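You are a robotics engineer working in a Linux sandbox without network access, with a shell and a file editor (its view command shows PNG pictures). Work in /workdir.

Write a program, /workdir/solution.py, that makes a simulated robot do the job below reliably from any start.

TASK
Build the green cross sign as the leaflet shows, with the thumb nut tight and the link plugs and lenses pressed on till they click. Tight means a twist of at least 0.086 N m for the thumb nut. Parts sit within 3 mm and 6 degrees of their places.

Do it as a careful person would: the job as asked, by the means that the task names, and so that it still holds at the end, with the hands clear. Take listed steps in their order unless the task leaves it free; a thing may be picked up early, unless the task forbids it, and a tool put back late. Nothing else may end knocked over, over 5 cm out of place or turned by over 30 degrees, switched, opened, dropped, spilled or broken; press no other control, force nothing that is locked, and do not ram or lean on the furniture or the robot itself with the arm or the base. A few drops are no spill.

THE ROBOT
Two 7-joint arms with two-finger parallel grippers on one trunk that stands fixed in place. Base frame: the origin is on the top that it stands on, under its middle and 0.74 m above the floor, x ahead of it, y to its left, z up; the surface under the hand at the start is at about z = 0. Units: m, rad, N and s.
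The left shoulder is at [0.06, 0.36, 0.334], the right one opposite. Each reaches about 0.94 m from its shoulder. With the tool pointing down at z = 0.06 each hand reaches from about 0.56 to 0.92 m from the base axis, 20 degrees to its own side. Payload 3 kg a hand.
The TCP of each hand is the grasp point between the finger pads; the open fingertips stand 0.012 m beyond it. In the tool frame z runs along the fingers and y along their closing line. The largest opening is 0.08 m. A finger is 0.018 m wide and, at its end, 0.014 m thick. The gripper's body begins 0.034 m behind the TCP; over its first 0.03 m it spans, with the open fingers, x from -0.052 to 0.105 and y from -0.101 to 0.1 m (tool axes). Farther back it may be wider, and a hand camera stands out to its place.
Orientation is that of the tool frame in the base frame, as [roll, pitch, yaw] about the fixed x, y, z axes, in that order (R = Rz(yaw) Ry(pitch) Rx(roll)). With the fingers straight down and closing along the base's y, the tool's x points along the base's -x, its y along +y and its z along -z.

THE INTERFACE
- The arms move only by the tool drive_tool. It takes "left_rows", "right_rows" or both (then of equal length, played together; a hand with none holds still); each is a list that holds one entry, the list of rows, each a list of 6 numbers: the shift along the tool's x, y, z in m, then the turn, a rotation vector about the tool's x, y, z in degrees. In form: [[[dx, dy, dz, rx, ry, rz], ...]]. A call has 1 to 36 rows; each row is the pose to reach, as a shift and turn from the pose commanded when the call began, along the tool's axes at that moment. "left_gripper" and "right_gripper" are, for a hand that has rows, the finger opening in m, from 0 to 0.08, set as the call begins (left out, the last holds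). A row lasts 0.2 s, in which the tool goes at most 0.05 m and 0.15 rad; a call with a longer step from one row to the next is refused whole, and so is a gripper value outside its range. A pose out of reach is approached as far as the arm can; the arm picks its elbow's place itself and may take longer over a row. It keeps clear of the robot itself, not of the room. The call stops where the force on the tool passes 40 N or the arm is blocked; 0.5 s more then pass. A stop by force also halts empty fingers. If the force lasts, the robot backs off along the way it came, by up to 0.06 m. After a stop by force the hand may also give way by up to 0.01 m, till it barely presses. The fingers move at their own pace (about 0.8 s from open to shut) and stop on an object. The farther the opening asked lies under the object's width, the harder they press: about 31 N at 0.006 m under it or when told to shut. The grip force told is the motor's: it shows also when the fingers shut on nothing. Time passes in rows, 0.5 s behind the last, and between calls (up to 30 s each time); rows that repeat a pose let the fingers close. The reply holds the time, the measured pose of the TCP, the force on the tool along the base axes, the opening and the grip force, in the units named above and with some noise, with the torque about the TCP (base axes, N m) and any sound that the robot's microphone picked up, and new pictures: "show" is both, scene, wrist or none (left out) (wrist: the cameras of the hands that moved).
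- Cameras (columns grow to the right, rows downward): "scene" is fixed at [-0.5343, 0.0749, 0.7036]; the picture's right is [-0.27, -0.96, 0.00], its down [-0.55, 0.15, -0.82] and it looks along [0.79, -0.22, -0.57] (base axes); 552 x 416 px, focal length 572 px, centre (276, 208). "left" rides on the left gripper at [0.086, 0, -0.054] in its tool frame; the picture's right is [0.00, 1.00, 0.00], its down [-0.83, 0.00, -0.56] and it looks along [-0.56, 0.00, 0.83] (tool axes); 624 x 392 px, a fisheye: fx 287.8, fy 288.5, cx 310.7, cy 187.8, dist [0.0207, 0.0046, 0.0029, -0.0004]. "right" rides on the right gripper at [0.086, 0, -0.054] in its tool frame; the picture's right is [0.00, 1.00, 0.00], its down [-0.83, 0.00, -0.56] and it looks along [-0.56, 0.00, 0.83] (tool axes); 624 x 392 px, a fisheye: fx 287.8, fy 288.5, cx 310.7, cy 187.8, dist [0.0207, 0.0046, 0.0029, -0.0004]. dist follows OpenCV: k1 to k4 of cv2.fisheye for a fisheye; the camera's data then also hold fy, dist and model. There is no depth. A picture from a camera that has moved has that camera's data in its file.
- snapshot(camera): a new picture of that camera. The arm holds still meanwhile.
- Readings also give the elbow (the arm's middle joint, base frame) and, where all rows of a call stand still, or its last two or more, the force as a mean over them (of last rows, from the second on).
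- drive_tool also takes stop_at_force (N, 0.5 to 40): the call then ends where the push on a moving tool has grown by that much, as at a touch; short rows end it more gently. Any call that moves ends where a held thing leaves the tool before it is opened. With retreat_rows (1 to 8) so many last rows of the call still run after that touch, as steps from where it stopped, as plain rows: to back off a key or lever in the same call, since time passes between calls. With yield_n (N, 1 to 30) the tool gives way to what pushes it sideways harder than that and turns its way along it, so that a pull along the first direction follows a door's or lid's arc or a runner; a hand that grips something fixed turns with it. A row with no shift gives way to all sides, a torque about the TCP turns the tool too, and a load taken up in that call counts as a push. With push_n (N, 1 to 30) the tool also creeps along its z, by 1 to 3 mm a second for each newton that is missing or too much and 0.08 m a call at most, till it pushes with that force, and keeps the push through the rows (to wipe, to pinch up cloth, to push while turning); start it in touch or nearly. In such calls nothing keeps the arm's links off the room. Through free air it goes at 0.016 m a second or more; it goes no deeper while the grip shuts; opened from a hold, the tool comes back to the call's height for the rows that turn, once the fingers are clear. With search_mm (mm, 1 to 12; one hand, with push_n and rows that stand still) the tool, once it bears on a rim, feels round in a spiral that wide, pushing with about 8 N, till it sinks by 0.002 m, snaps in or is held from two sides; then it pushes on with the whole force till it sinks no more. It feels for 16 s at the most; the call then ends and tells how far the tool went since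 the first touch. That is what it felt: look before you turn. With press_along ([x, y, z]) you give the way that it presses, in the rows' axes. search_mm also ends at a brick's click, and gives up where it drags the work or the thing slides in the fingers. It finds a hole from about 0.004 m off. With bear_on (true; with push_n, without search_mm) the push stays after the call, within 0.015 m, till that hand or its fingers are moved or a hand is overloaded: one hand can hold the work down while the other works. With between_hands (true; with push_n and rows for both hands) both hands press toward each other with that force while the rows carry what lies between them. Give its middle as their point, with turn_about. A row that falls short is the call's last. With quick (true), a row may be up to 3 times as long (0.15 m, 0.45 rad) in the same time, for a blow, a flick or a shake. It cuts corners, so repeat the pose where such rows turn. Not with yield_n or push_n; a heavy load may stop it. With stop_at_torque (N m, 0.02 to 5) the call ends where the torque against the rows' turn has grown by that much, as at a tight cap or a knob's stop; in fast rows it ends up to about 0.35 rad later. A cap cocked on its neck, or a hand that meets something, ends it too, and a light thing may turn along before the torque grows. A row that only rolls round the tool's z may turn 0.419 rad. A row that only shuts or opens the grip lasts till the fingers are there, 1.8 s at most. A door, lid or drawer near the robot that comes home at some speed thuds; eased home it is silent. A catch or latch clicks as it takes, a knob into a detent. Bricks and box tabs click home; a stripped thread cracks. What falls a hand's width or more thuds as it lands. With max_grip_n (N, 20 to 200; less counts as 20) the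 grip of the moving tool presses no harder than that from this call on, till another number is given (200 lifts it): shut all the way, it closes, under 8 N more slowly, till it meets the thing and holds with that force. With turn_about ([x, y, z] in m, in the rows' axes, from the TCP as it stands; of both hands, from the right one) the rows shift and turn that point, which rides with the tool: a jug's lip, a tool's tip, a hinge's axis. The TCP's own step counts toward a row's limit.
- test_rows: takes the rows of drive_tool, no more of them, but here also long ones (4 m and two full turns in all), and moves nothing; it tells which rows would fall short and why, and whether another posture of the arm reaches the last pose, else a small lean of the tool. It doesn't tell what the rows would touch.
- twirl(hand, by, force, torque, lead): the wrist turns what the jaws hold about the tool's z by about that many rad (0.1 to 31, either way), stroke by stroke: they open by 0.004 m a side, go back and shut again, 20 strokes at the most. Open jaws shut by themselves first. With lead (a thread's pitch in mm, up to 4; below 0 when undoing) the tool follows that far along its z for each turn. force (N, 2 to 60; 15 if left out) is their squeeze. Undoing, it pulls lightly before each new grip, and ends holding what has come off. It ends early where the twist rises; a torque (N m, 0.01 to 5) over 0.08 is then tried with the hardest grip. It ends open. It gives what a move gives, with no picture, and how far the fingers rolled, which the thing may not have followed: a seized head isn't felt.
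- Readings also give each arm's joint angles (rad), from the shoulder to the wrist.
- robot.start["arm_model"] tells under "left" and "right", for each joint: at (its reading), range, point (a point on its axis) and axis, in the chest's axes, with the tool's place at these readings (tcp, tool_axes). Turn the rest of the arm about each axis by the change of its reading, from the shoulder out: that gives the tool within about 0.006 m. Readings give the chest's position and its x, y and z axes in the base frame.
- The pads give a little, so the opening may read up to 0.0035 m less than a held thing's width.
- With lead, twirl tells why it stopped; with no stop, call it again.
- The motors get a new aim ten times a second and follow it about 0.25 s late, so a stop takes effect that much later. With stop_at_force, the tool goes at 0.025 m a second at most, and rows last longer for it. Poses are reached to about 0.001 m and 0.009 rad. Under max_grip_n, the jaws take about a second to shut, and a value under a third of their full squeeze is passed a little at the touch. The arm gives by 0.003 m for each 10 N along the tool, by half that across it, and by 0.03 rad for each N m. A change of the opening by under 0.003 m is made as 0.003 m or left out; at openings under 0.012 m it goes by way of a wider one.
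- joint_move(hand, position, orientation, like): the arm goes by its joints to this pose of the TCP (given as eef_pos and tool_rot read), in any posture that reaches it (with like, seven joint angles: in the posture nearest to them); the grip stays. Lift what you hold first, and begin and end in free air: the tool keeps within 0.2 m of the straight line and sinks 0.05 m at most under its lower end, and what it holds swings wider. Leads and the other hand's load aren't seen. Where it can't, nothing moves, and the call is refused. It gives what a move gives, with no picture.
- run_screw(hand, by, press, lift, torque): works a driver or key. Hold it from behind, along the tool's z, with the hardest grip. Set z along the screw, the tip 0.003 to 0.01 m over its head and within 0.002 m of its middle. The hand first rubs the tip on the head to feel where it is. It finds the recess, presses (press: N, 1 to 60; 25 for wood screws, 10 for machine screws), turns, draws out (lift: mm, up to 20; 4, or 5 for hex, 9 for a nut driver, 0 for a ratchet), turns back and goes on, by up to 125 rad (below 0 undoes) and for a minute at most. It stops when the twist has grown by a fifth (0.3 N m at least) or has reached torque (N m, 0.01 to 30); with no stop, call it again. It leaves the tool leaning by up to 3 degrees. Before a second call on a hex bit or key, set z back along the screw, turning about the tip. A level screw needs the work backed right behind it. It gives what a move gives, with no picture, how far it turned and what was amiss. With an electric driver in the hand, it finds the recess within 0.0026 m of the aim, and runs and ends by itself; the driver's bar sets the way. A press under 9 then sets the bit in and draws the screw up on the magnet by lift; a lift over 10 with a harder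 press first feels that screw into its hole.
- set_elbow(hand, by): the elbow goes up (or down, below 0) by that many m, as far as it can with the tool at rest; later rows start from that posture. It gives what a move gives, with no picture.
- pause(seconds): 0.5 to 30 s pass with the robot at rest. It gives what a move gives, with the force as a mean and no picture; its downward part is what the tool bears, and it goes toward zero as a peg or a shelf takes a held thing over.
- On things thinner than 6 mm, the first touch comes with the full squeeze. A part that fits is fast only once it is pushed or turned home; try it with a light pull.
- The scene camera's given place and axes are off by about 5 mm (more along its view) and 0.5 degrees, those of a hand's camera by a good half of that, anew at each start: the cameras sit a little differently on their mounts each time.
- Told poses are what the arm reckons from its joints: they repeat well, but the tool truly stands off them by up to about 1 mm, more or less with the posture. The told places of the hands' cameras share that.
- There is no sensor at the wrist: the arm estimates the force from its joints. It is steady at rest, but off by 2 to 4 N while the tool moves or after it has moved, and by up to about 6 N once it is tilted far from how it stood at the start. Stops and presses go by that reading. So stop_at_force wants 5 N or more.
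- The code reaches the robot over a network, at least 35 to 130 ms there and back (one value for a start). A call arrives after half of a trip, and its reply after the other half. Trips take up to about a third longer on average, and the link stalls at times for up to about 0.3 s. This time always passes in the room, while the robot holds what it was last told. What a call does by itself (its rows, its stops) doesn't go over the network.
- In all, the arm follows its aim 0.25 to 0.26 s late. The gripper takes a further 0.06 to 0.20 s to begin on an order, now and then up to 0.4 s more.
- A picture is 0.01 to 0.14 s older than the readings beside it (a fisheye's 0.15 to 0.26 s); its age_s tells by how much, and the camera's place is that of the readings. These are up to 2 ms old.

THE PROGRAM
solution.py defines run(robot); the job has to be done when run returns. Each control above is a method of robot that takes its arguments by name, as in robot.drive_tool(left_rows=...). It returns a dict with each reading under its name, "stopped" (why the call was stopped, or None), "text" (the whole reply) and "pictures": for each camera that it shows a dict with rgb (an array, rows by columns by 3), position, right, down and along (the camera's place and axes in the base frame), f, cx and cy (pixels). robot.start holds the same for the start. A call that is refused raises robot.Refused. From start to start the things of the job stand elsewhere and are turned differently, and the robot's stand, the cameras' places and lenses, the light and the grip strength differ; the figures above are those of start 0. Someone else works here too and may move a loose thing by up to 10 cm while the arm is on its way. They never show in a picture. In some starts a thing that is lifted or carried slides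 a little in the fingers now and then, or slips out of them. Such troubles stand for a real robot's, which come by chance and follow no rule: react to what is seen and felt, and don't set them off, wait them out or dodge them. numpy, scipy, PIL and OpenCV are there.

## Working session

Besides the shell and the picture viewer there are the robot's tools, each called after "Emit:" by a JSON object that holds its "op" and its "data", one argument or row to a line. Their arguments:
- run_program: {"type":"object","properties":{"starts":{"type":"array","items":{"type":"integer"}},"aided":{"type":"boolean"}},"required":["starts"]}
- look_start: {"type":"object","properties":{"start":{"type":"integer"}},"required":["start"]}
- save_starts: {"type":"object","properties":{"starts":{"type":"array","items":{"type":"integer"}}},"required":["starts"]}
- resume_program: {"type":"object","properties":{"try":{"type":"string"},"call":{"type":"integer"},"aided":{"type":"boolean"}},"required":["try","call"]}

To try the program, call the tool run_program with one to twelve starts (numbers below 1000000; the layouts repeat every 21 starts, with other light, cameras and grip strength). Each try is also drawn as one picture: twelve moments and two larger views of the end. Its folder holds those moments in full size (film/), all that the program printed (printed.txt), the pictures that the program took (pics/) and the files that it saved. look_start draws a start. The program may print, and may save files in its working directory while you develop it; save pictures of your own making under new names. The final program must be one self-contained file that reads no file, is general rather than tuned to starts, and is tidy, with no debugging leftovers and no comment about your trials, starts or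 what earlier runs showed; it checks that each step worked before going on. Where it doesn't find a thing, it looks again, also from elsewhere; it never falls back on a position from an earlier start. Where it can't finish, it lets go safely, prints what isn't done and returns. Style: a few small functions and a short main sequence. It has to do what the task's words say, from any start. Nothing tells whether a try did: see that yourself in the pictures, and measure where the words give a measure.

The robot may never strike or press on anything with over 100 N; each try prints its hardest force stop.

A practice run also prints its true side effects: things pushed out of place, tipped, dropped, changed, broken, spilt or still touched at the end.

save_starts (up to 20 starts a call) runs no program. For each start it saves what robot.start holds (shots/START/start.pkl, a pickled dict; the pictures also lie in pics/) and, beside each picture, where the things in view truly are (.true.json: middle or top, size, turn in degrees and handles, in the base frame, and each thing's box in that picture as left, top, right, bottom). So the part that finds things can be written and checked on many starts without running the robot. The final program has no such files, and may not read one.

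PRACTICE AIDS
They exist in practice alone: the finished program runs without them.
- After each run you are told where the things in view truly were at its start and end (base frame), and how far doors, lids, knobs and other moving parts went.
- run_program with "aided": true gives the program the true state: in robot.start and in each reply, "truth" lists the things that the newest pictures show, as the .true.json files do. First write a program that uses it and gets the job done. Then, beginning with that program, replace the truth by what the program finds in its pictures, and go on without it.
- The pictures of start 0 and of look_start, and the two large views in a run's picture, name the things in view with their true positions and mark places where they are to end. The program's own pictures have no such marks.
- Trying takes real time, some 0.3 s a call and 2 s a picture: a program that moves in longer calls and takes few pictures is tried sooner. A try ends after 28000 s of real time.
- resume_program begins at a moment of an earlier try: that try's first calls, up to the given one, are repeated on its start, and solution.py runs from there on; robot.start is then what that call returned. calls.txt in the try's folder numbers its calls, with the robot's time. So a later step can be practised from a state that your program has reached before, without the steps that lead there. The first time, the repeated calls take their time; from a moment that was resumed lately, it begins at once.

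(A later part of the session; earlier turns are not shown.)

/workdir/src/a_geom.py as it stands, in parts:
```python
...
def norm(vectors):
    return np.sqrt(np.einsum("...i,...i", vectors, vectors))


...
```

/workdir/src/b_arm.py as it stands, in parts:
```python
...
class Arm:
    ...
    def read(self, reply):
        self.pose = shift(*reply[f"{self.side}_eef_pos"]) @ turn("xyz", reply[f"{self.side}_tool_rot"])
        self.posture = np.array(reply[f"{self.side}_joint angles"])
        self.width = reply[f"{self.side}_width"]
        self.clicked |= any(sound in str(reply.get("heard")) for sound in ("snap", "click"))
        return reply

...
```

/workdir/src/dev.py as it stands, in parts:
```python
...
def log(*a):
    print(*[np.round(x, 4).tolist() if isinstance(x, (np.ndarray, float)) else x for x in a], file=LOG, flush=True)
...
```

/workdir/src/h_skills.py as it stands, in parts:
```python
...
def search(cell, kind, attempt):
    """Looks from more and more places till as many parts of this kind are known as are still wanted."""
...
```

```bash
cd /workdir && ls runs | tail -30; cat tmp/off.py tmp/lg.py tmp/show.py tmp/tl.py tmp/sm.py tmp/td.py tmp/ed.py tmp/fin.py
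```

```text
023_start14
023_start4
023_start6
023_start8
023_start9
024_start10
025_start10
025_start11
025_start17
025_start18
025_start19
025_start3
025_start8
025_start9
026_start0
026_start1
026_start10
026_start11
026_start13
026_start2
026_start5
026_start7
027_start15
027_start16
027_start25
027_start27
027_start33
027_start35
027_start39
027_start40
import sys,pickle,time,types,glob
sys.path.insert(0,'/workdir/tmp')
from cam import load,mont
for f in sorted(glob.glob('/workdir/src/[a-z]_*.py')): exec(compile(open(f).read(),f,'exec'))
def cell_for(s):
    class R: start=pickle.load(open(f'/workdir/shots/{s%21 if s%21<20 else 0}/start.pkl','rb')); Refused=KeyError
    return Cell(R)
def view_of(cell,d):
    for a in cell.arms: a.read(d['state'])
    a=cell.left if d['cam']=='left' else cell.right
    v=View(a,d['pic'],cell.hiding_balls(a)); v.raw=d['pic']['rgb']; v.d=d; return v
def draw(view,things,k=2,im=None):
    im=cv2.resize(np.ascontiguousarray(view.raw[...,::-1]),None,fx=k,fy=k,interpolation=cv2.INTER_CUBIC) if im is None else im
    for kind,pose in things:
        P,n,o,_=edges(view,kind,pose,2)
        if len(P):
            for p,e in zip(view.project(P),o): cv2.circle(im,tuple(np.round(((p+.5)*k-.5)*16).astype(int).tolist()),14,(255,255,0) if abs(e)<1.2 else (255,0,255),-1,cv2.LINE_AA,4)
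    return im
def yaw(p): return round(float(np.degrees(np.arctan2(p[1,0],p[0,0]))),1)
def mm(v): return np.round(np.asarray(v)*1000,1).tolist()

KINDS={k.name:k for k in KIT}
def pics(run):
    out=[d for f in sorted(glob.glob(f'/workdir/runs/{run}/pics*.pkl')) for d in load(f)]
    for d in out:
        if d['pic']['rgb'].ndim<3: d['pic']['rgb']=cv2.imdecode(d['pic']['rgb'],1)
    return out
def restore(cell,d):
    m=d['mine']; b=cell.bench; P=lambda p:p and Part(**{**{k:v for k,v in p.items() if k in Part.__dataclass_fields__},'kind':KINDS[p['kind']]})
    for a in cell.arms: a.mount,p,a.grip=m['arms'][a.side]; a.part=P(p)
    b.rack=m.get('rack'); b.base,b.leaflet,b.block,b.parts=m['base'],m['leaflet'],m['block'],[P(p) for p in m['parts']]
    if b.base is not None: b.list_fixtures()
    v=view_of(cell,d)
    for a in cell.arms: a.aim=a.pose
    return v
def bgr(d): return np.ascontiguousarray(d['pic']['rgb'][...,::-1])
def st(x): return np.round(x/[MM,MM,MM,DEG,DEG,DEG],1).tolist()
def true_part(t):
    k=KINDS[t['name']]; P=shift(*t['centre'])@turn('z',t['yaw']*DEG)
    if k is PLUG: P=P@turn('x',t['tilt']*DEG)@shift(z=.0045)
    p=Part(k,P); p.tilt=t['tilt']; p.foot=t['foot_top_z'][0]; return p
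def true_parts(d): return [true_part(t) for t in d['truth'] or [] if t['name'] in KINDS]
def final(D):
    m=D[-1]['mine']
    for d in D:
        e=d['mine']
        for k in 'base','leaflet','block','rack': e[k]=m.get(k)
        e['arms']={s:(m['arms'][s][0],*v[1:]) for s,v in e['arms'].items()}
    return D
def short(k): return {'driver block':'dri','thumb nut':'nut','light module':'mod','link plug':'plug','square lens':'squ','long lens':'lon'}[k.name]
import sys,re
f,a,b=sys.argv[1],int(sys.argv[2]),int(sys.argv[3]); Q=len(sys.argv)>4
for l in open(f'runs/{f}/log.txt').read().split('\n')[a-1:b]:
    if 'snapshot' in l: print('  snap',l.split()[1]); continue
    if not Q: l=re.sub(r" q \[[^]]*\]",'',l); l=re.sub(r", 'like': \[[^]]*\]",'',l); l=re.sub(r", 'orientation': \[[^]]*\]",'',l)
    l=re.sub(r" M \[[^]]*\]",'',l); l=re.sub(r"\| stopped.*",'',l)
    for x,y in (("'",''),('drive_tool ',''),('_rows',''),('-0.0,','0,'),(' 0.0,',' 0,'),('[0.0,','[0,'),(' None',''),(', ',' '),('position: ',''),('hand: ',''),('; the commanded pose is now the measured one',''),('0 0 0 0 0 0','still')): l=l.replace(x,y)
    print(l[:330])
from off import *
# show.py RUN:n[:zoom] ... -> picture with my model (after next picture) and truth
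ims=[]; cache={}
for a in sys.argv[1:]:
    run,n,*z=a.split(':'); n=int(n); z=float(z[0]) if z else 1
    D=cache.setdefault(run,None) or final(pics(run)); cache[run]=D; c=cell_for(int(run.split('start')[1]))
    d=[d for d in D if d['n']<=n][-1]; v=restore(c,d); arm=v.arm
    if not arm.part: c.bench.notice(v)
    things=[(p.kind,p.pose) for p in c.bench.parts]+([(arm.part.kind,arm.pose@arm.grip)] if arm.part else [])
    im=cv2.getRectSubPix(draw(v,things,z),(420,330),(312*z,(196 if z==1 else 235)*z)); cv2.putText(im,f"{run[9:]}/{d['n']}",(2,14),0,.5,(0,255,255),1); ims.append(im)
    print(a,'tool',mm(arm.pose[:3,3]),'true',[(t['name'][-4:],mm(t['centre']),t['yaw'],t['tilt']) for t in d['truth'] or [] if norm((np.array(t['centre'])-arm.pose[:3,3])[:2])<.05],'mine',[(short(k),mm(p[:3,3]),yaw(p)) for k,p in things if norm((p-arm.pose)[:2,3])<.05])
cv2.imwrite('tmp/a.png',mont(ims,3))
from off import *
# tl.py RUN from to kindshort : timeline of notes and truth vs mine near the tool
run,a,b,K=sys.argv[1],int(sys.argv[2]),int(sys.argv[3]),sys.argv[4]
k=[k for k in KIT if short(k)==K][0]
D={d['n']:d for f in sorted(glob.glob(f'/workdir/runs/{run}/pics*.pkl')) for d in load(f)}
def up(P): i=abs(P[2,:3]).argmax(); return f"{'-+'[int(P[2,i]>0)]}{'xyz'[i]}{np.degrees(np.arccos(min(1,abs(P[2,i])))):.0f}"
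for i,l in enumerate(open(f'runs/{run}/log.txt').read().split('\n')[a-1:b],a):
    if l.startswith('>>'): print('   ',i,l[3:130].replace(k.name,'').replace(', ',' '))
    elif 'snapshot' in l:
        d=D[int(l.split()[1])]; s=d['cam']; S=d['state']; P=shift(*S[s+'_eef_pos'])@turn('xyz',S[s+'_tool_rot']); _,p,g=d['mine']['arms'][s]
        M=[q['pose'] for q in d['mine']['parts'] if q['kind']==k.name and not q['fitted']]+([P@g] if p else [])
        I=lambda v:np.round(np.array(v)*1e3).astype(int).tolist()
        print(d['n'],d['tag'][-1][:6],s[0],I(P[:3,3]),f't{np.degrees(np.arccos(min(1,-P[2,2]))):.0f}','T',*[(*I(t['centre']),int(t['yaw']),t['tilt']) for t in d['truth'] or [] if t['name']==k.name and norm((t['centre']-P[:3,3])[:2])<.08],'M',*[(*I(m[:3,3]),round(yaw(m)),up(m)) for m in M if norm((m-P)[:2,3])<.08])
import sys,re,numpy as np,glob
NM=(('driver block','dri'),('thumb nut','nut'),('light module','mod'),('link plug','plug'),('square lens','squ'),('long lens','lon'),('does not lie as it seemed to','differs'),('the ',''),(' out of fingers',''))
runs=[r.split('/')[1] for a in sys.argv[1:] for r in sorted(glob.glob(f'runs/{a}' if '_' in a else f'runs/{a}_*'))]
for f in runs:
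    print('==',f[4:],end=': '); refs=0; kind=''; snaps=0
    for i,l in enumerate(open(f'runs/{f}/log.txt').read().split('\n'),1):
        if l.startswith('>>'):
            l=l[3:]
            for a,b in NM: l=l.replace(a,b)
            V=[np.array(eval(x)) for x in re.findall(r'\[[-\d., e]*,[-\d., e]*\]',l)]
            s=re.sub(r'-?\b0\.0\b','0',l).replace(', ',' ')
            if l.startswith('seen'): kind=l.split()[1]
            elif l.startswith('SETBACK'): print(f'\n  {i}!!'+l[8:],end=' ')
            elif l.startswith('grip'):
                if np.linalg.norm(V[0][[0,2]])>3.5 or abs(V[0][3:]).max()>4 or V[1][0]<.4: print(f'{i}:{s}',end=' ')
            elif l.startswith('short'):
                if float(l.split()[1])>(.008 if kind=='plug' else .0035) and kind!='nut': print(f'{i}:{kind} short{float(l.split()[1])*1e3:.0f}',end=' ')
            elif l.startswith(('searched','home','passed')):
                if np.linalg.norm(V[0][:2])>2.5 or abs(V[0][3:5]).max()>3 or l.startswith('home') and abs(V[0][2]-6*(kind=='nut'))>2: print(f'{i}:{kind} {s}',end=' ')
            elif l.startswith('seated'):
                if np.linalg.norm(V[0][:3])>2 or abs(V[0][3:]).max()>2.5 or V[1][0]<.4: print(f'{i}:{kind} {s}',end=' ')
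            elif l.startswith('laid'): print('L' if float(l.split()[1])<.002 else f'{i}:{s}',end=' ')
            elif l.startswith(('turned','FORCED')): pass
            elif l.startswith('pressed 0.25 True'): print('P',end=' ')
            elif l.startswith('found'): print(f'{i}:found',np.round(V[0]*1e3).astype(int),V[1].round(1),l.split(']')[-1][:5],end=' ')
            else: print(f'{i}:{s}',end=' ')
        elif 'REFUSED' in l: refs+=1
        elif l.startswith('Traceback'): print('\nCRASH',open(f'runs/{f}/log.txt').read()[-700:])
        else:
            if m:=re.search(r'heard: ([^|]*)',l):
                if m[1].strip()=='snap': snaps+=1
                else: print(f'{i}<{m[1]}>',end=' ')
            if (m:=re.search(r'stopped[^:]*: ([^;|]*)',l)) and not re.search('changed by as much|it sank and|twist at|left the tool',m[1]): print(f'{i}<{m[1][:60]}>',end=' ')
    print(f'| refs {refs} snaps {snaps}')
from inhand import *
import re,os
def note(*a): pass
def cases(run):
    L=open(f'runs/{run}/log.txt').read().split('\n'); n=0; out=[]; D=None
    for l in L:
        if l.startswith('# '): n=int(l.split()[1])
        if l.startswith('>> DROP') or l.startswith('>> SETBACK') and re.search('slipped|not shut|met something|did not sit|not sit right',l):
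            D=D or final(pics(run)); k=[k for k in KIT if k.name in l][0]
            G=list(itertools.takewhile(lambda d:'circle' in d['tag'] and 'track_down' not in d['tag'],[d for d in D if d['n']>n]))
            if G: out.append((k,G,[d for d in D if d['n']>n][:12]))
    return out
def work(run):
    c=cell_for(int(run.split('start')[1])); out=[]; old=[]
    for k,G,N in cases(run):
        if os.environ.get('K',short(k))!=short(k): continue
        V=[restore(c,d) for d in G]; v=restore(c,G[0]); b=c.bench; t0=time.time(); P=v.arm.pose
        p=P[:3,3]-P[:3,0]*.25*P[2,3]; p[2]=.06
        if run.startswith('017'):
            T=[x for d in G for x in d['truth'] if x['name'] in KINDS]
            b.parts=[q for q in b.parts if all(norm(q.place-o.place)>.04 for o in old) and any(x['name']==q.kind.name and norm(q.place-x['centre'])<.02 for x in T)]+old
        T=[t for d in G for t in d['truth'] if t['name']==k.name and all(norm(q.place-t['centre'])>.015 for q in b.parts if q.kind is k)]
        if not T: continue
        t=min(T,key=lambda t:norm((t['centre']-p)[:2])); C=np.array(t['centre'])
        tr=b.traces(V,k,p,.25)+[p]; E=[norm((x-C)[:2]) for x in tr]; i=int(np.argmin(E)) if min(E)<.04 else -1
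        f=b.identify(V,k,tr[i] if i>=0 else C); old.append(f)
        P=f.pose@shift(z=-.0045*(k is PLUG)); tilt=np.degrees(np.arccos(np.clip(P[2,2],-1,1)))
        v=min(V,key=lambda v:norm(v.project(C[None])[0]-v.centre)); z=150/(1.7*max(k.size)/norm(C-v.eye)*288+10)
        im=cv2.getRectSubPix(draw(v,[(k,f.pose)],z),(150,150),tuple(map(float,(v.project(C[None])[0]+.5)*z)))
        ok=i>=0 and f.match>.42 and norm(P[:3,3]-C)<.004 and (abs(tilt-t['tilt'])<7 or k is NUT and abs(180-tilt-t['tilt'])<7); cv2.putText(im,f"{run[1:3]}_{run[9:]}/{G[0]['n']}",(1,10),0,.4,(0,255,255),1)
        out.append((ok,f"{short(k)} {run[1:3]}_{run[9:]}/{G[0]['n']} tr{i}/{len(tr)} d{norm((C-p)[:2])*100:.0f} v{len(V)} e{norm(P[:3,3]-C)*1e3:.0f} t{tilt:.0f}/{t['tilt']} m{f.match:.2f} l{f.lead:.0f} {time.time()-t0:.0f}s",im))
    return out
if __name__=='__main__':
    from multiprocessing import Pool
    R=sorted(sum(Pool(2).map(work,runs(sys.argv[1:]),1),[]),key=lambda r:r[1])
    print(sum(r[0] for r in R),len(R),*[s+' BAD'*(not ok) for ok,s,_ in R if not ok or 'ALL' in os.environ],sep="\n")
    if not all(r[0] for r in R): cv2.imwrite('tmp/a.png',mont([i for ok,_,i in R if not ok],8))
def ed(name,*pairs):
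    p='/workdir/src/'+name; s=open(p).read()
    for a,b in zip(pairs[::2],pairs[1::2]):
        if isinstance(a,tuple):
            assert s.count(a[0])==1,(a[0],s.count(a[0])); i=s.index(a[0]); j=s.index(a[1],i+1) if a[1] else len(s); s=s[:i]+b+s[j:]
        else:
            assert s.count(a)==1,(a,s.count(a)); s=s.replace(a,b)
    open(p,'w').write(s)
from off import *
runs=[r.split('/')[1] for a in sys.argv[1:] for r in sorted(glob.glob(f'runs/{a}' if '_' in a else f'runs/{a}_*'))]
for run in runs:
    D=[{k:d[k] for k in('n','truth','mine')} for f in sorted(glob.glob(f'/workdir/runs/{run}/pics*.pkl')) for d in load(f)]
    last={}; base=None
    for d in D:
        for t in d['truth'] or []:
            if 'base' in t['name'] or 'sign' in t['name'] and 'leaflet' not in t['name']: base=t
        for p in D[-1]['mine']['parts']:
            if p['fitted']:
                for t in true_parts(d):
                    if t.kind.name==p['kind'] and norm(t.place-p['pose'][:3,3])<.012: last[p['kind'],tuple(p['pose'][:3,3].round(3))]=(d['n'],step_between(p['pose'],t.turned_like(p['pose'])),t.tilt)
    s=''
    for k in KIT:
        R=[v for (n,_),v in last.items() if n==k.name]
        if R: s+=f" {short(k)}{len(R)}: {max(norm(v[1][:2]) for v in R)*1e3:.1f} z{max((v[1][2] for v in R),key=abs)*1e3:.1f} y{max(abs(v[1][5]) for v in R)/DEG:.0f} t{max(v[2] for v in R)} |"
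    print(run[4:],s)
```

```bash
cd /workdir && python3 tmp/lg.py 027_start16 800 880
```

```text
# 691 1155.9 joint_move {right [0.455 -0.556 0.401]} -> [0.4556 -0.5562 0.4007] F [-0.8 -1.1 1.4] w 0.0679 0.0  cpu0.2
# 692 1157.9 joint_move {right [0.483 -0.439 0.259]} -> [0.4838 -0.4388 0.2585] F [0.8 -1.3 3.2] w 0.0679 0.0  
# 693 1159.6 joint_move {right [0.463 -0.346 0.136]} -> [0.4634 -0.3459 0.1363] F [-0.2 -0.3 1.9] w 0.0679 0.1  
# 694 1161.4 joint_move {right [0.453 -0.334 0.13]} -> [0.4535 -0.3336 0.1306] F [0 0.7 0.6] w 0.0679 0.0  
# 695 1162.2 {right: [still 1]} -> [0.4533 -0.3336 0.1304] F [0.1 0.7 0.4] w 0.0679 0.1  
  snap 696
>> seen square lens [0 0.5 0 0 0 0.1] 0.7125 0.0
# 697 1164.9 {right: [0 -0.0005 0.03 0 -0.0001 -0.14 7] stop_at_force: 7} -> [0.4537 -0.3338 0.1005] F [0 -0.8 0.7] w 0.0679 0.2  cpu0.7
# 698 1168.5 {right: [0 0 0.057 0 0 0 15] stop_at_force: 7} -> [0.4536 -0.3338 0.0429] F [0 0.6 0.8] w 0.0679 0.1  
# 699 1169.9 {right: [still 1] right_gripper: 0.0} -> [0.4535 -0.3337 0.0429] F [-0.1 0.8 0.8] w 0.0531 42.5  
# 700 1170.7 {right: [still 1]} -> [0.4535 -0.3337 0.0429] F [0 0.7 0.8] w 0.0531 42.7  
  snap 701
# 702 1172.1 {right: [0 0 -0.057 0 0 0 4]} -> [0.4533 -0.3336 0.1004] F [0.9 -0.3 -0.4] w 0.0531 43.1  
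# 703 1173.1 {right: [0 0 -0.03 0 0 0 2]} -> [0.4534 -0.3334 0.1302] F [-1.2 0.8 0.0] w 0.0531 43.2  
# 704 1173.8 {right: [still 1]} -> [0.4536 -0.3336 0.1301] F [-1.1 0.8 0.1] w 0.0531 42.7  
  snap 705
>> grip square lens [-0.1 0 0 0 0.2 0.0] [0.7 0.0]
# 706 1176.2 joint_move {right [0.358 -0.172 0.147]} -> [0.3581 -0.1718 0.147] F [-0.6 -0.2 0.2] w 0.0531 42.5  cpu0.3
>> FORCED 0.147
# 707 1177.2 {right: [still 1] right_gripper: 0.061} -> [0.3583 -0.1719 0.147] F [-0.7 -0.2 0.4] w 0.0612 0.1  
# 708 1178.6 {right: [still 1] right_gripper: 0.0} -> [0.3583 -0.1719 0.147] F [-0.7 -0.2 0.4] w 0.0 22.4  
# 709 1179.5 {right: [still 1] right_gripper: 0.01} -> [0.3583 -0.1719 0.1469] F [-0.7 -0.1 0.5] w 0.0099 0.0  
>> SETBACK a square lens slipped out of the fingers
# 710 1182.0 joint_move {right [0.485 -0.228 0.239]} -> [0.4849 -0.2279 0.2403] F [0 -0.6 0.3] w 0.0099 0.0  cpu1.0
# 711 1183.6 joint_move {right [0.424 -0.213 0.166]} -> [0.4243 -0.2124 0.166] F [-0.7 -1.1 1.6] w 0.0099 0.1  
# 712 1185.2 joint_move {right [0.426 -0.202 0.265]} -> [0.4263 -0.2027 0.2648] F [0.1 -1.0 1.2] w 0.0099 0.0  
# 713 1187.0 joint_move {right [0.389 -0.173 0.235]} -> [0.3893 -0.1735 0.235] F [-0.8 -0.2 1.3] w 0.0099 0.0  
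# 714 1188.8 joint_move {right [0.358 -0.214 0.17]} -> [0.3585 -0.2151 0.1699] F [0.5 -1.1 1.0] w 0.0099 0.0  
# 715 1189.6 {right: [still 1]} -> [0.3586 -0.215 0.17] F [0.8 -0.6 1.0] w 0.0099 0.1  
  snap 716
# 717 1192.3 joint_move {right [0.401 -0.172 0.17]} -> [0.4009 -0.1719 0.1706] F [-1.4 0.2 0.3] w 0.0099 0.0  cpu0.2
# 718 1193.1 {right: [still 1]} -> [0.4008 -0.1719 0.1707] F [-1.4 0.2 0.3] w 0.0099 0.1  
  snap 719
# 720 1195.6 joint_move {right [0.379 -0.052 0.351]} -> [0.3787 -0.0515 0.3513] F [-0.2 0.8 0.7] w 0.0099 0.0  cpu0.2
# 721 1197.8 joint_move {right [0.358 -0.129 0.17]} -> [0.3581 -0.1298 0.1695] F [-0.4 -0.8 -0.2] w 0.0099 0.0  
# 722 1198.5 {right: [still 1]} -> [0.3584 -0.1297 0.1699] F [-0.4 -0.7 -0.2] w 0.0099 0.0  
  snap 723
>> found square lens [0.3576 -0.1724 0.038] [0.0018 0.0004 1.0] 0.688 106.26 True
# 724 1205.8 joint_move {right [0.48 -0.269 0.285]} -> [0.4805 -0.2688 0.286] F [-1.1 1.2 1.0] w 0.0099 0.0  cpu5.3
# 725 1207.8 joint_move {right [0.504 -0.346 0.349]} -> [0.5043 -0.3462 0.3495] F [-1.2 -0.3 0.1] w 0.0099 0.1  
# 726 1209.7 joint_move {right [0.464 -0.518 0.452]} -> [0.4641 -0.5187 0.4523] F [0.1 0.3 0.0] w 0.0099 0.0  
# 727 1211.6 joint_move {right [0.36 -0.63 0.55]} -> [0.3601 -0.6299 0.5505] F [-0.8 0.1 0.7] w 0.0099 0.1  
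# 728 1212.8 {left: [still 1] left_gripper: 0.068} -> [0.45 0.3696 0.5798] F [0.7 -1.2 0.1] w 0.0679 0.1  
# 729 1215.5 joint_move {left [0.543 0.13 0.447]} -> [0.5422 0.1302 0.4474] F [-0.3 -1.0 0.2] w 0.0679 0.0  cpu0.1
# 730 1216.9 joint_move {left [0.492 -0.048 0.302]} -> [0.4916 -0.0481 0.3021] F [-0.4 -0.9 1.3] w 0.0679 0.0  
# 731 1218.4 joint_move {left [0.358 -0.172 0.147]} -> [0.3576 -0.1715 0.1472] F [0.3 0.9 0.5] w 0.0679 0.0  
# 732 1219.9 {left: [still 1]} -> [0.3574 -0.1725 0.1471] F [0.9 1.0 0.0] w 0.0679 0.0  
  snap 733
>> SETBACK the square lens is not where it was
# 734 1222.2 joint_move {left [0.315 -0.172 0.17]} -> [0.3154 -0.1726 0.1702] F [0.4 -1.2 0.4] w 0.0679 0.0  cpu0.7
# 735 1223.0 {left: [still 1]} -> [0.3154 -0.1727 0.1701] F [0.4 -1.2 0.3] w 0.0679 0.1  
  snap 736
# 737 1226.5 joint_move {left [0.291 -0.214 0.338]} -> [0.2908 -0.2141 0.3378] F [0.7 -0.7 -0.4] w 0.0679 0.0  cpu0.2
# 738 1230.7 joint_move {left [0.358 -0.215 0.17]} -> [0.3576 -0.2152 0.1704] F [0.9 -1.2 -0.1] w 0.0679 0.0  
# 739 1231.5 {left: [still 1]} -> [0.3576 -0.2151 0.1703] F [0.9 -1.3 -0.1] w 0.0679 0.1  
  snap 740
# 741 1234.1 joint_move {left [0.4 -0.172 0.17]} -> [0.4001 -0.172 0.1703] F [0.2 -0.3 -1.5] w 0.0679 0.0  cpu0.2
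# 742 1234.9 {left: [still 1]} -> [0.4 -0.1721 0.1703] F [0 -0.4 -1.4] w 0.0679 0.0  
  snap 743
# 744 1238.0 joint_move {left [0.358 -0.13 0.17]} -> [0.3575 -0.13 0.1696] F [1.1 -1.8 -0.2] w 0.0679 0.1  cpu0.2
# 745 1238.8 {left: [still 1]} -> [0.3576 -0.1301 0.1697] F [1.1 -1.8 -0.2] w 0.0679 0.1  
  snap 746
>> found square lens [0.3581 -0.1722 0.0376] [-0.0002 -0.0003 1.0] 0.7355 153.41 True
# 747 1247.4 {left: [still 1] left_gripper: 0.068} -> [0.3576 -0.1301 0.1697] F [1.0 -1.8 -0.1] w 0.0679 0.1  cpu7.9
# 748 1249.3 joint_move {left [0.358 -0.172 0.147]} -> [0.3581 -0.1726 0.1469] F [0.8 -1.3 1.3] w 0.0679 0.1  cpu0.1
# 749 1250.1 {left: [still 1]} -> [0.3582 -0.1725 0.1471] F [0.9 -1.4 1.3] w 0.0679 0.2  
  snap 750
>> SETBACK the square lens is not where it was
# 751 1253.3 joint_move {left [0.421 -0.136 0.25]} -> [0.4208 -0.1356 0.2506] F [-0.3 -2.1 -0.5] w 0.0679 0.0  cpu0.9
# 752 1255.8 joint_move {left [0.316 -0.172 0.17]} -> [0.3158 -0.1723 0.1702] F [1.0 -0.7 1.6] w 0.0679 0.2  
# 753 1256.5 {left: [still 1]} -> [0.3157 -0.1726 0.1701] F [1.4 -0.4 1.0] w 0.0679 0.0  
  snap 754
# 755 1260.9 joint_move {left [0.377 -0.13 0.311]} -> [0.3774 -0.1294 0.311] F [0.6 -0.4 0.0] w 0.0679 0.1  cpu0.2
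# 756 1264.3 joint_move {left [0.358 -0.215 0.17]} -> [0.3577 -0.2152 0.1701] F [1.5 -0.4 2.1] w 0.0679 0.0  
# 757 1265.1 {left: [still 1]} -> [0.3577 -0.2152 0.1701] F [1.4 -0.4 2.0] w 0.0679 0.1  
  snap 758
# 759 1267.7 joint_move {left [0.401 -0.172 0.17]} -> [0.4007 -0.1727 0.17] F [0.7 -0.7 0.5] w 0.0679 0.1  cpu0.2
# 760 1268.5 {left: [still 1]} -> [0.4007 -0.1726 0.1698] F [0.7 -0.8 0.5] w 0.0679 0.1  
  snap 761
# 762 1271.6 joint_move {left [0.358 -0.13 0.17]} -> [0.3578 -0.1298 0.1706] F [0.5 -1.8 -0.9] w 0.0679 0.1  cpu0.2
# 763 1272.4 {left: [still 1]} -> [0.358 -0.1298 0.1705] F [0.5 -1.7 -0.7] w 0.0679 0.0  
```

```bash
cd /workdir && grep -c FORCED runs/027_start*/log.txt; python3 tmp/sm.py 027_start35 027_start33 | cut -c1-420
```

```text
runs/027_start15/log.txt:7
runs/027_start16/log.txt:5
runs/027_start25/log.txt:9
runs/027_start27/log.txt:10
runs/027_start33/log.txt:10
runs/027_start35/log.txt:7
runs/027_start39/log.txt:6
runs/027_start40/log.txt:7
== start35: 
  60!!fingers met something on their way to dri 74:found [ 112 -143    6] [0. 0. 1.]  0.74 99:dri short6 
  132!!a nut slipped 146:found [ 358 -175   47] [ 0.5 -0.   0.9]  0.72 
  201!!a mod slipped 217:found [178 -49   6] [-0.  0.  1.]  0.74 241:mod short10 
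  281!!a mod slipped 297:found [ 428 -218   20] [-0.  -0.5 -0.9]  0.55 
  322!!a mod slipped 360:found [ 308 -122   27] [ 0. -0.  1.]  0.54 385:mod short8 
  390!!mod did not go into its seat 
  397!!a mod slipped 425:found [ 309 -223   26] [ 0. -0.  1.]  0.46 
  482!!a mod slipped 496:found [ 354 -293   18] [-0. -0.  1.]  0.78 
  515!!a mod slipped 530:found [ 351 -292   18] [-0. -0.  1.]  0.68 
  546!!a mod slipped 561:found [ 364 -290   18] [-0.  0.  1.]  0.74 
  591!!no mod is within reach 
  592!!no mod is within reach 
  593!!no mod is within reach 
  606!!no mod is within reach 
  610!!no mod is within reach 
  614!!no mod is within reach 
  618!!no mod is within reach 
  622!!no mod is within reach 
  626!!no mod is within reach 
  630!!no mod is within reach 
  634!!no mod is within reach 
  638!!no mod is within reach | refs 0 snaps 0
== start33: 107<thud > 
  110!!a nut slipped 143:found [357 214   7] [ 0. -0.  1.]  0.89 
  168!!a nut slipped 182:found [ 368 -204   27] [0.9 0.  0.5]  0.87 
  199!!fingers met something on their way to nut 214:found [ 369 -204   27] [0.9 0.  0.4]  0.86 
  236!!a nut slipped 251:found [ 158 -113    6] [ 0. -0.  1.]  0.89 
  344!!a mod slipped 358:found [318 -88  25] [ 0.1 -0.2  1. ]  0.72 L 
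  447!!a mod slipped 490:found [492 -48  31] [-0.8  0.   0.6]  0.58 L 
  560!!there is less room round mod than it seemed L 
  619!!a mod slipped 643:found [ 308 -123   27] [0. 0. 1.]  0.61 
  664!!a mod slipped 679:found [ 276 -159   18] [-0.  0. -1.]  0.61 
  690!!fingers met something on their way to mod 705:found [ 276 -159   18] [-0.  0. -1.]  0.63 
  712!!there is less room round mod than it seemed L L 
  804!!a lon slipped 819:found [207 -20  21] [ 0. -0.  1.]  0.83 L L L 
  928!!a lon slipped 967:found [ 309 -401   21] [ 0. -0. -1.]  0.69 L L L 
  1062!!fingers met something on their way to mod 1077:found [ 276 -159   18] [-0. -0. -1.]  0.68 
  1084!!there is less room round mod than it seemed L L | refs 4 snaps 0
```

```bash
cd /workdir && python3 tmp/tl.py 027_start35 270 300 mod; python3 tmp/lg.py 027_start35 280 298 | grep snap; python3 tmp/lg.py 027_start33 660 715 | cut -c1-200
```

```text
235 check_ r [249, 173, 70] t0 T (249, 174, 63, -77, 0) M (249, 173, 62, -77, '+z0')
    272 grip  [-0.4 -0.0 0.1 -0.0 0.0 -0.0] [0.88 0.0]
    277 FORCED 0.0932
    281 SETBACK a  slipped out of the fingers
247 look_f r [366, -223, 170] t0 T (420, -219, 33, -45, 26) M
250 look_f r [408, -265, 170] t0 T (420, -219, 33, -45, 26) M
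253 look_f r [450, -223, 170] t0 T (420, -219, 33, -45, 26) M
257 look_f r [408, -180, 170] t0 T (407, -123, 28, 45, 0) (420, -219, 33, -45, 26) M
    297 found  [0.4285 -0.2179 0.0197] [-0.0046 -0.5224 -0.8527] 0.5594 0.0084 True
  snap 247
  snap 250
  snap 253
  snap 257
>> FORCED 0.0922
# 577 1134.3 {left: [still 1] left_gripper: 0.034} -> [0.3079 -0.1227 0.0922] F [1.3 -0.9 0.5] w 0.0336 0.0  
# 578 1135.7 {left: [still 1] left_gripper: 0.0} -> [0.3079 -0.1227 0.0922] F [1.2 -0.9 0.5] w 0.0 21.7  
# 579 1136.7 {left: [still 1] left_gripper: 0.01} -> [0.3079 -0.1227 0.0922] F [1.2 -0.9 0.6] w 0.0099 0.2  
>> SETBACK a light module slipped out of the fingers
# 580 1140.7 joint_move {left [0.318 -0.102 0.219]} -> [0.3183 -0.1019 0.2188] F [-0.3 -1.4 0.4] w 0.0099 0.1  cpu0.2
# 581 1143.9 joint_move {left [0.265 -0.123 0.17]} -> [0.2653 -0.1228 0.1704] F [0.3 -1.0 0.3] w 0.0099 0.1  
# 582 1144.7 {left: [still 1]} -> [0.2653 -0.1227 0.1702] F [0.2 -1.0 0.1] w 0.0099 0.0  
  snap 583
# 584 1148.4 joint_move {left [0.36 -0.172 0.238]} -> [0.3603 -0.1725 0.2372] F [2.2 -0.2 1.2] w 0.0099 0.1  cpu0.2
# 585 1152.6 joint_move {left [0.308 -0.165 0.17]} -> [0.3078 -0.1654 0.1705] F [0.3 -1.4 0.2] w 0.0099 0.0  
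# 586 1153.4 {left: [still 1]} -> [0.3078 -0.1654 0.1705] F [0.3 -1.3 0.1] w 0.0099 0.0  
  snap 587
# 588 1156.1 joint_move {left [0.35 -0.123 0.17]} -> [0.3505 -0.1226 0.17] F [0.5 -1.4 0.9] w 0.0099 0.1  cpu0.2
# 589 1156.9 {left: [still 1]} -> [0.3505 -0.1226 0.17] F [0.2 -1.5 0.8] w 0.0099 0.0  
  snap 590
# 591 1160.1 joint_move {left [0.308 -0.08 0.17]} -> [0.3078 -0.0801 0.1696] F [1.8 -0.6 0.7] w 0.0099 0.0  cpu0.2
# 592 1160.9 {left: [still 1]} -> [0.3079 -0.0802 0.1695] F [1.8 -0.6 0.8] w 0.0099 0.1  
  snap 593
>> found light module [0.2763 -0.1589 0.018] [0 0 -1.0] 0.6129 39.5847 True
# 594 1192.3 {left: [still 1] left_gripper: 0.08} -> [0.3077 -0.0803 0.1697] F [0.8 -0.2 0.7] w 0.0797 0.0  cpu38.9
# 595 1194.4 joint_move {left [0.258 -0.089 0.105]} -> [0.2581 -0.0886 0.1052] F [-0.5 -1.9 -0.1] w 0.0797 0.1  cpu0.2
# 596 1196.4 joint_move {left [0.204 -0.151 0.068]} -> [0.2043 -0.1513 0.0682] F [1.5 -2.0 2.0] w 0.0797 0.0  
# 597 1197.1 {left: [still 1]} -> [0.2042 -0.1516 0.0683] F [1.7 -2.1 2.1] w 0.0797 0.0  
  snap 598
>> seen light module [-0.3 0.9 0 0 0 -1.2] 0.5157 39.5847
# 599 1201.6 {left: [0.0005 -0.0002 0.0557 0.9865 0 -0.6906 12] stop_at_force: 7} -> [0.2488 -0.1636 0.0363] F [0.6 -2.4 2.1] w 0.0797 0.1  cpu1.4
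# 600 1202.7 {left: [-0.0049 0 0.0034 0 0 0 2] stop_at_force: 7} -> [0.2486 -0.1638 0.0361] F [0.8 -2.5 3.4] w 0.0797 0.5 stopped in row 2 (left hand): the force on the tool changed by as much as was 
# 601 1203.5 {left: [0.0001 0 -0.0001 0 0 0 1]} -> [0.2486 -0.1637 0.0362] F [1.1 -2.9 2.5] w 0.0797 0.0  
# 602 1204.9 {left: [-0.0003 -0.0004 -0.0552 -0.3196 0.1107 -0.2021 4]} -> [0.2044 -0.152 0.0678] F [0.1 -1.9 1.4] w 0.0797 0.0  
>> SETBACK the fingers met something on their way to the light module
# 603 1206.9 joint_move {left [0.313 -0.106 0.163]} -> [0.3137 -0.1063 0.1639] F [-0.3 -4.0 0.2] w 0.0797 0.0  cpu0.2
# 604 1209.3 joint_move {left [0.235 -0.158 0.17]} -> [0.2345 -0.1587 0.1703] F [2.2 -0.9 -0.7] w 0.0797 0.1  
# 605 1210.1 {left: [still 1]} -> [0.2345 -0.1586 0.17] F [2.3 -1.0 -0.7] w 0.0797 0.1  
  snap 606
# 607 1214.0 joint_move {left [0.301 -0.174 0.241]} -> [0.3004 -0.1733 0.2411] F [0.3 -1.3 -0.3] w 0.0797 0.0  cpu0.2
# 608 1218.3 joint_move {left [0.277 -0.201 0.17]} -> [0.2775 -0.2008 0.1694] F [1.5 -1.2 -0.8] w 0.0797 0.0  
# 609 1219.1 {left: [still 1]} -> [0.2775 -0.2009 0.1695] F [1.5 -1.2 -0.8] w 0.0797 0.1  
  snap 610
# 611 1222.0 joint_move {left [0.32 -0.158 0.17]} -> [0.3191 -0.1582 0.1698] F [0.5 -0.9 0.7] w 0.0797 0.2  cpu0.2
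# 612 1222.7 {left: [still 1]} -> [0.3199 -0.1582 0.1698] F [0.4 -1.1 0.7] w 0.0797 0.1  
  snap 613
# 614 1226.0 joint_move {left [0.277 -0.116 0.17]} -> [0.2768 -0.1161 0.17] F [2.1 -0.6 -0.1] w 0.0797 0.0  cpu0.2
# 615 1226.8 {left: [still 1]} -> [0.277 -0.1162 0.17] F [2.1 -0.8 -0.2] w 0.0797 0.1  
  snap 616
>> found light module [0.2762 -0.1589 0.018] [0 0 -1.0] 0.632 30.705 True
# 617 1254.6 {left: [still 1] left_gripper: 0.08} -> [0.277 -0.1162 0.17] F [2.1 -0.7 -0.1] w 0.0797 0.1  cpu26.9
# 618 1256.6 joint_move {left [0.241 -0.106 0.104]} -> [0.2401 -0.1062 0.1036] F [0.5 -2.0 0.5] w 0.0797 0.1  cpu0.2
# 619 1258.5 joint_move {left [0.204 -0.151 0.068]} -> [0.204 -0.1513 0.0678] F [1.1 -1.9 2.5] w 0.0797 0.1  
# 620 1259.3 {left: [still 1]} -> [0.2039 -0.151 0.0677] F [1.1 -2.0 2.5] w 0.0797 0.1  
  snap 621
>> seen light module [-0.2 0.6 0 0 0 -0.4] 0.5067 30.705
>> SETBACK there is less room round the light module than it seemed
# 622 1284.4 joint_move {left [0.349 -0.093 0.21]} -> [0.3496 -0.0927 0.2103] F [-0.5 -2.8 1.2] w 0.0797 0.0  cpu23.5
# 623 1285.7 joint_move {left [0.423 0.028 0.327]} -> [0.4231 0.0273 0.3271] F [-0.5 -2.0 0.3] w 0.0797 0.0  
# 624 1288.0 joint_move {left [0.493 0.225 0.449]} -> [0.4928 0.2243 0.4492] F [0.3 -1.9 -0.2] w 0.0797 0.0  
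```

```bash
cd /workdir && OMP_NUM_THREADS=1 python3 tmp/show.py 027_start35:247:2 027_start35:250:2 027_start35:253:2 027_start33:610:2 027_start33:598:1 027_start33:613:2
```

```text
027_start35:247:2 tool [365.9, -223.3, 169.9] true [] mine []
027_start35:250:2 tool [407.9, -265.3, 169.5] true [('dule', [420.0, -219.0, 33.0], -45.0, 26)] mine []
027_start35:253:2 tool [450.1, -223.3, 170.2] true [('dule', [420.0, -219.0, 33.0], -45.0, 26)] mine []
027_start33:610:2 tool [277.5, -200.9, 169.5] true [('dule', [308.0, -222.0, 28.0], -135.0, 0), ('dule', [275.0, -159.0, 18.0], 142.0, 180)] mine [('mod', [308.2, -222.2, 28.0], -135.1), ('mod', [276.6, -159.4, 18.0], 141.7)]
027_start33:598:1 tool [204.2, -151.6, 68.3] true [] mine []
027_start33:613:2 tool [319.9, -158.2, 169.8] true [('lock', [357.0, -172.0, 28.0], -45.0, 0), ('dule', [275.0, -159.0, 18.0], 142.0, 180), (' nut', [358.0, -173.0, 41.0], -28.0, 180)] mine [('nut', [358.2, -172.4, 41.0], 44.9), ('dri', [358.2, -172.4, 28.0], 44.9), ('mod', [276.4, -158.7, 18.0], 141.9)]
```

View /workdir/tmp/a.png

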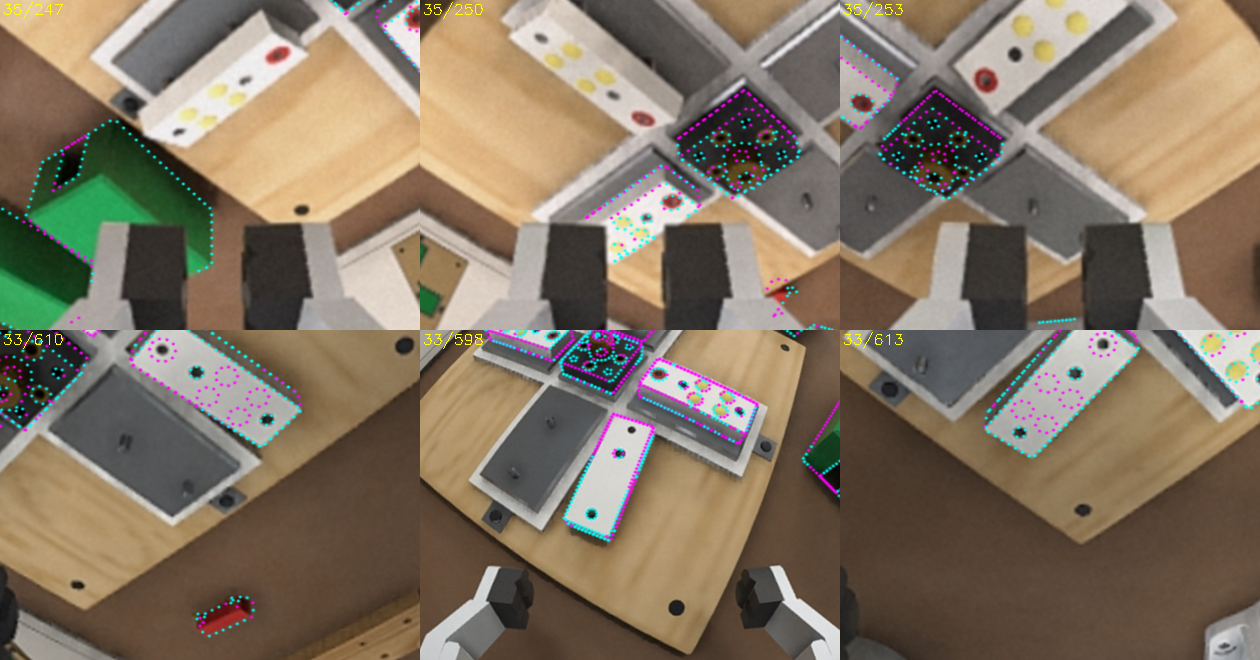

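```bash
cd /workdir && cat > tmp/dr.py <<'E'
import glob,re,numpy as np
tot=0;n=0
for f in sorted(glob.glob('runs/0[12]*/log.txt')):
    L=open(f).read().split('\n')
    if len(L)<500: continue
    n+=1; out=[]
    for i,l in enumerate(L):
        if l.startswith('>> SETBACK') and 'slipped' in l and not any('FORCED' in x or 'DROP' in x for x in L[i-9:i]):
            j=max(k for k in range(i) if re.search(r"gripper': 0\.0}",L[k]))
            g=lambda l:(float(l.split()[2]),np.array(eval(re.search(r'-> (\[[^]]*\])',l)[1])))
            ks=[k for k in range(j+1,i) if '->' in L[k] and (float(re.search(r' w ([-\d.e]+)',L[k])[1])<.008 or 'left the tool' in L[k])]
            if not ks: continue
            k=ks[0]; t0,p0=g(L[j]); t1,p1=g(L[k])
            fo=next((x for x in L[i:i+80] if x.startswith('>> found')),'')
            V=re.findall(r'\[[^]]*\]',fo)
            s=''
            if V: P=np.array(eval(V[0])); s=f"r{np.linalg.norm(P[:2]-[.358,-.173])*100:.0f} z{P[2]*1e3:.0f} up{eval(V[1])[2]:.1f} from{np.linalg.norm((P-p0)[:2])*100:.0f}"
            out.append(f"{l.split()[3][:3]} {L[k].split()[3][0]} {t1-t0:.0f}s {s}")
    tot+=len(out)
    if out: print(f[5:-8],' | '.join(out))
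print(tot,n)
E
python3 tmp/dr.py
```

```text
016_start22 lin d 3s  | lin j 6s 
016_start26 squ d 2s  | lon d 2s 
016_start3 lin j 8s  | lin j 8s 
018_start15 lin d 3s 
021_start18 lin d 3s r34 z6 up-0.0 from5 | lin j 10s r6 z18 up0.0 from6 | lin j 14s r14 z6 up0.0 from19 | lin j 12s r7 z6 up-0.0 from10 | lin j 8s r4 z18 up-1.0 from3
021_start6 dri j 10s r6 z25 up-1.0 from41
021_start8 lin j 7s r20 z6 up0.0 from2
023_start4 lin j 8s r38 z6 up-0.0 from4
025_start10 lig j 9s r20 z6 up1.0 from4
025_start18 lin j 13s r11 z6 up-0.0 from11
025_start3 lon d 3s r31 z24 up-1.0 from10
025_start8 lon j 12s r29 z42 up-0.0 from6 | lon d 3s r28 z21 up1.0 from2
025_start9 lig j 8s r21 z6 up1.0 from1 | lin d 3s r18 z6 up-0.0 from6 | lin j 14s r13 z18 up-0.0 from5 | lon d 2s r28 z21 up1.0 from3 | lon d 20s r20 z21 up1.0 from46
026_start10 lin j 12s r21 z6 up0.0 from14 | lon d 2s r21 z21 up1.0 from1
026_start11 lon d 2s r19 z21 up1.0 from1
027_start15 dri d 3s r13 z18 up1.0 from0 | lig j 6s r21 z31 up-0.6 from10 | lon d 3s r22 z21 up1.0 from1 | lon d 4s r13 z33 up-1.0 from10
027_start35 lig d 3s r22 z6 up1.0 from0 | lig d 12s r12 z18 up1.0 from22
027_start39 lig d 2s r13 z5 up1.0 from0 | lon d 2s r28 z21 up1.0 from1
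36 46
```

```bash
cd /workdir && python3 tmp/sm.py 027_start27 027_start15 | cut -c1-300
```

```text
== start27: 
  116!!a nut slipped 132:found [325 -17  19] [0. 0. 1.]  0.88 
  202!!a mod slipped 260:found [357 -71  18] [-0. -0.  1.]  0.79 
  281!!a mod slipped 295:found [ 308 -123   27] [-0. -0.  1.]  0.53 
  316!!a mod slipped 332:found [ 309 -150   34] [-0. -1.  0.]  0.43 362:grip mod [0.4 0 -0.4 0 -1.2 0] [0.36 0] 383:mod short7 
  423!!a mod slipped 452:found [227 -70   6] [-0. -0. -1.]  0.81 
  464!!fingers met something on their way to mod 483:found [241   2   6] [-0.  0.  1.]  0.83 
  495!!fingers met something on their way to mod 514:found [242   2   6] [-0.  0.  1.]  0.77 610<thud > 
  613!!a mod slipped 655:found [128  67  18] [ 0.  0. -1.]  0.75 
  705!!a mod slipped 732:found [170   7   6] [-0.  0.  1.]  0.81 
  756!!a mod slipped 770:found [ 233 -173   18] [-0.  0.  1.]  0.78 
  790!!there is less room round mod than it seemed L 
  801!!mod did not sit in hand as it seemed to 816:found [ 233 -173   18] [-0. -0.  1.]  0.78 
  836!!there is less room round mod than it seemed L 
  847!!mod did not sit in hand as it seemed to 861:found [ 233 -172   18] [-0. -0.  1.]  0.82 877:grip plug [-0.2 0 0 0 1.0 0] [0.12 0] 885:grip plug [0.1 0 -0.1 0 -0.6 0] [0.18 0] L L 
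  940!!a plug slipped 955:found [356 -47  18] [ 0. -1.  0.]  0.85 L 
  1002!!there is less room round mod than it seemed L 
  1013!!mod did not sit in hand as it seemed to 1028:found [ 232 -173   18] [-0. -0.  1.]  0.80 L L L 
  1128!!there is less room round mod than it seemed L 
  1139!!mod did not sit in hand as it seemed to | refs 19 snaps 0
== start15: 
  70!!a dri slipped 88:found [352 -41  18] [-0.  0.  1.]  0.69 
  102!!a dri slipped 119:found [350 -41  18] [-0. -0.  1.]  0.68 227:mod short8 263<thud > 
  266!!a mod slipped 326:found [38 59  6] [-0.  0. -1.]  0.81 
  353!!a mod slipped 410:found [405  36  31] [-0.8  0.  -0.6]  0.64 
  431!!a mod slipped 447:found [429 -45  16] [ 0.3 -0.  -1. ]  0.66 L 520:grip mod [5.9 0 -3.3 0 -2.2 0] [0.36 0] 525:grip mod [-5.6 0 2.8 0 1.9 0] [0.76 0] L 
  538!!mod differs 
  559!!a mod slipped 613<thud > 
  616!!a mod slipped 651:found [446 -32   6] [-0. -0. -1.]  0.66 
  681!!a mod slipped 746:found [ 402 -243   10] [ 0. -0. -1.]  0.73 L L L L 
  876!!a lon slipped 890:found [ 519 -322   21] [0. 0. 1.]  0.71 
  916!!a squ slipped 932:found [ 483 -173   32] [-0.  0.  1.]  0.63 954:grip lon [-0.7 0 -0.1 0.5 0.3 -180.0] [0.82 0] L L L L L 
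  1108!!a lon slipped 1139:found [ 392 -301   33] [-0. -0. -1.]  0.62 L L | refs 51 snaps 0
```

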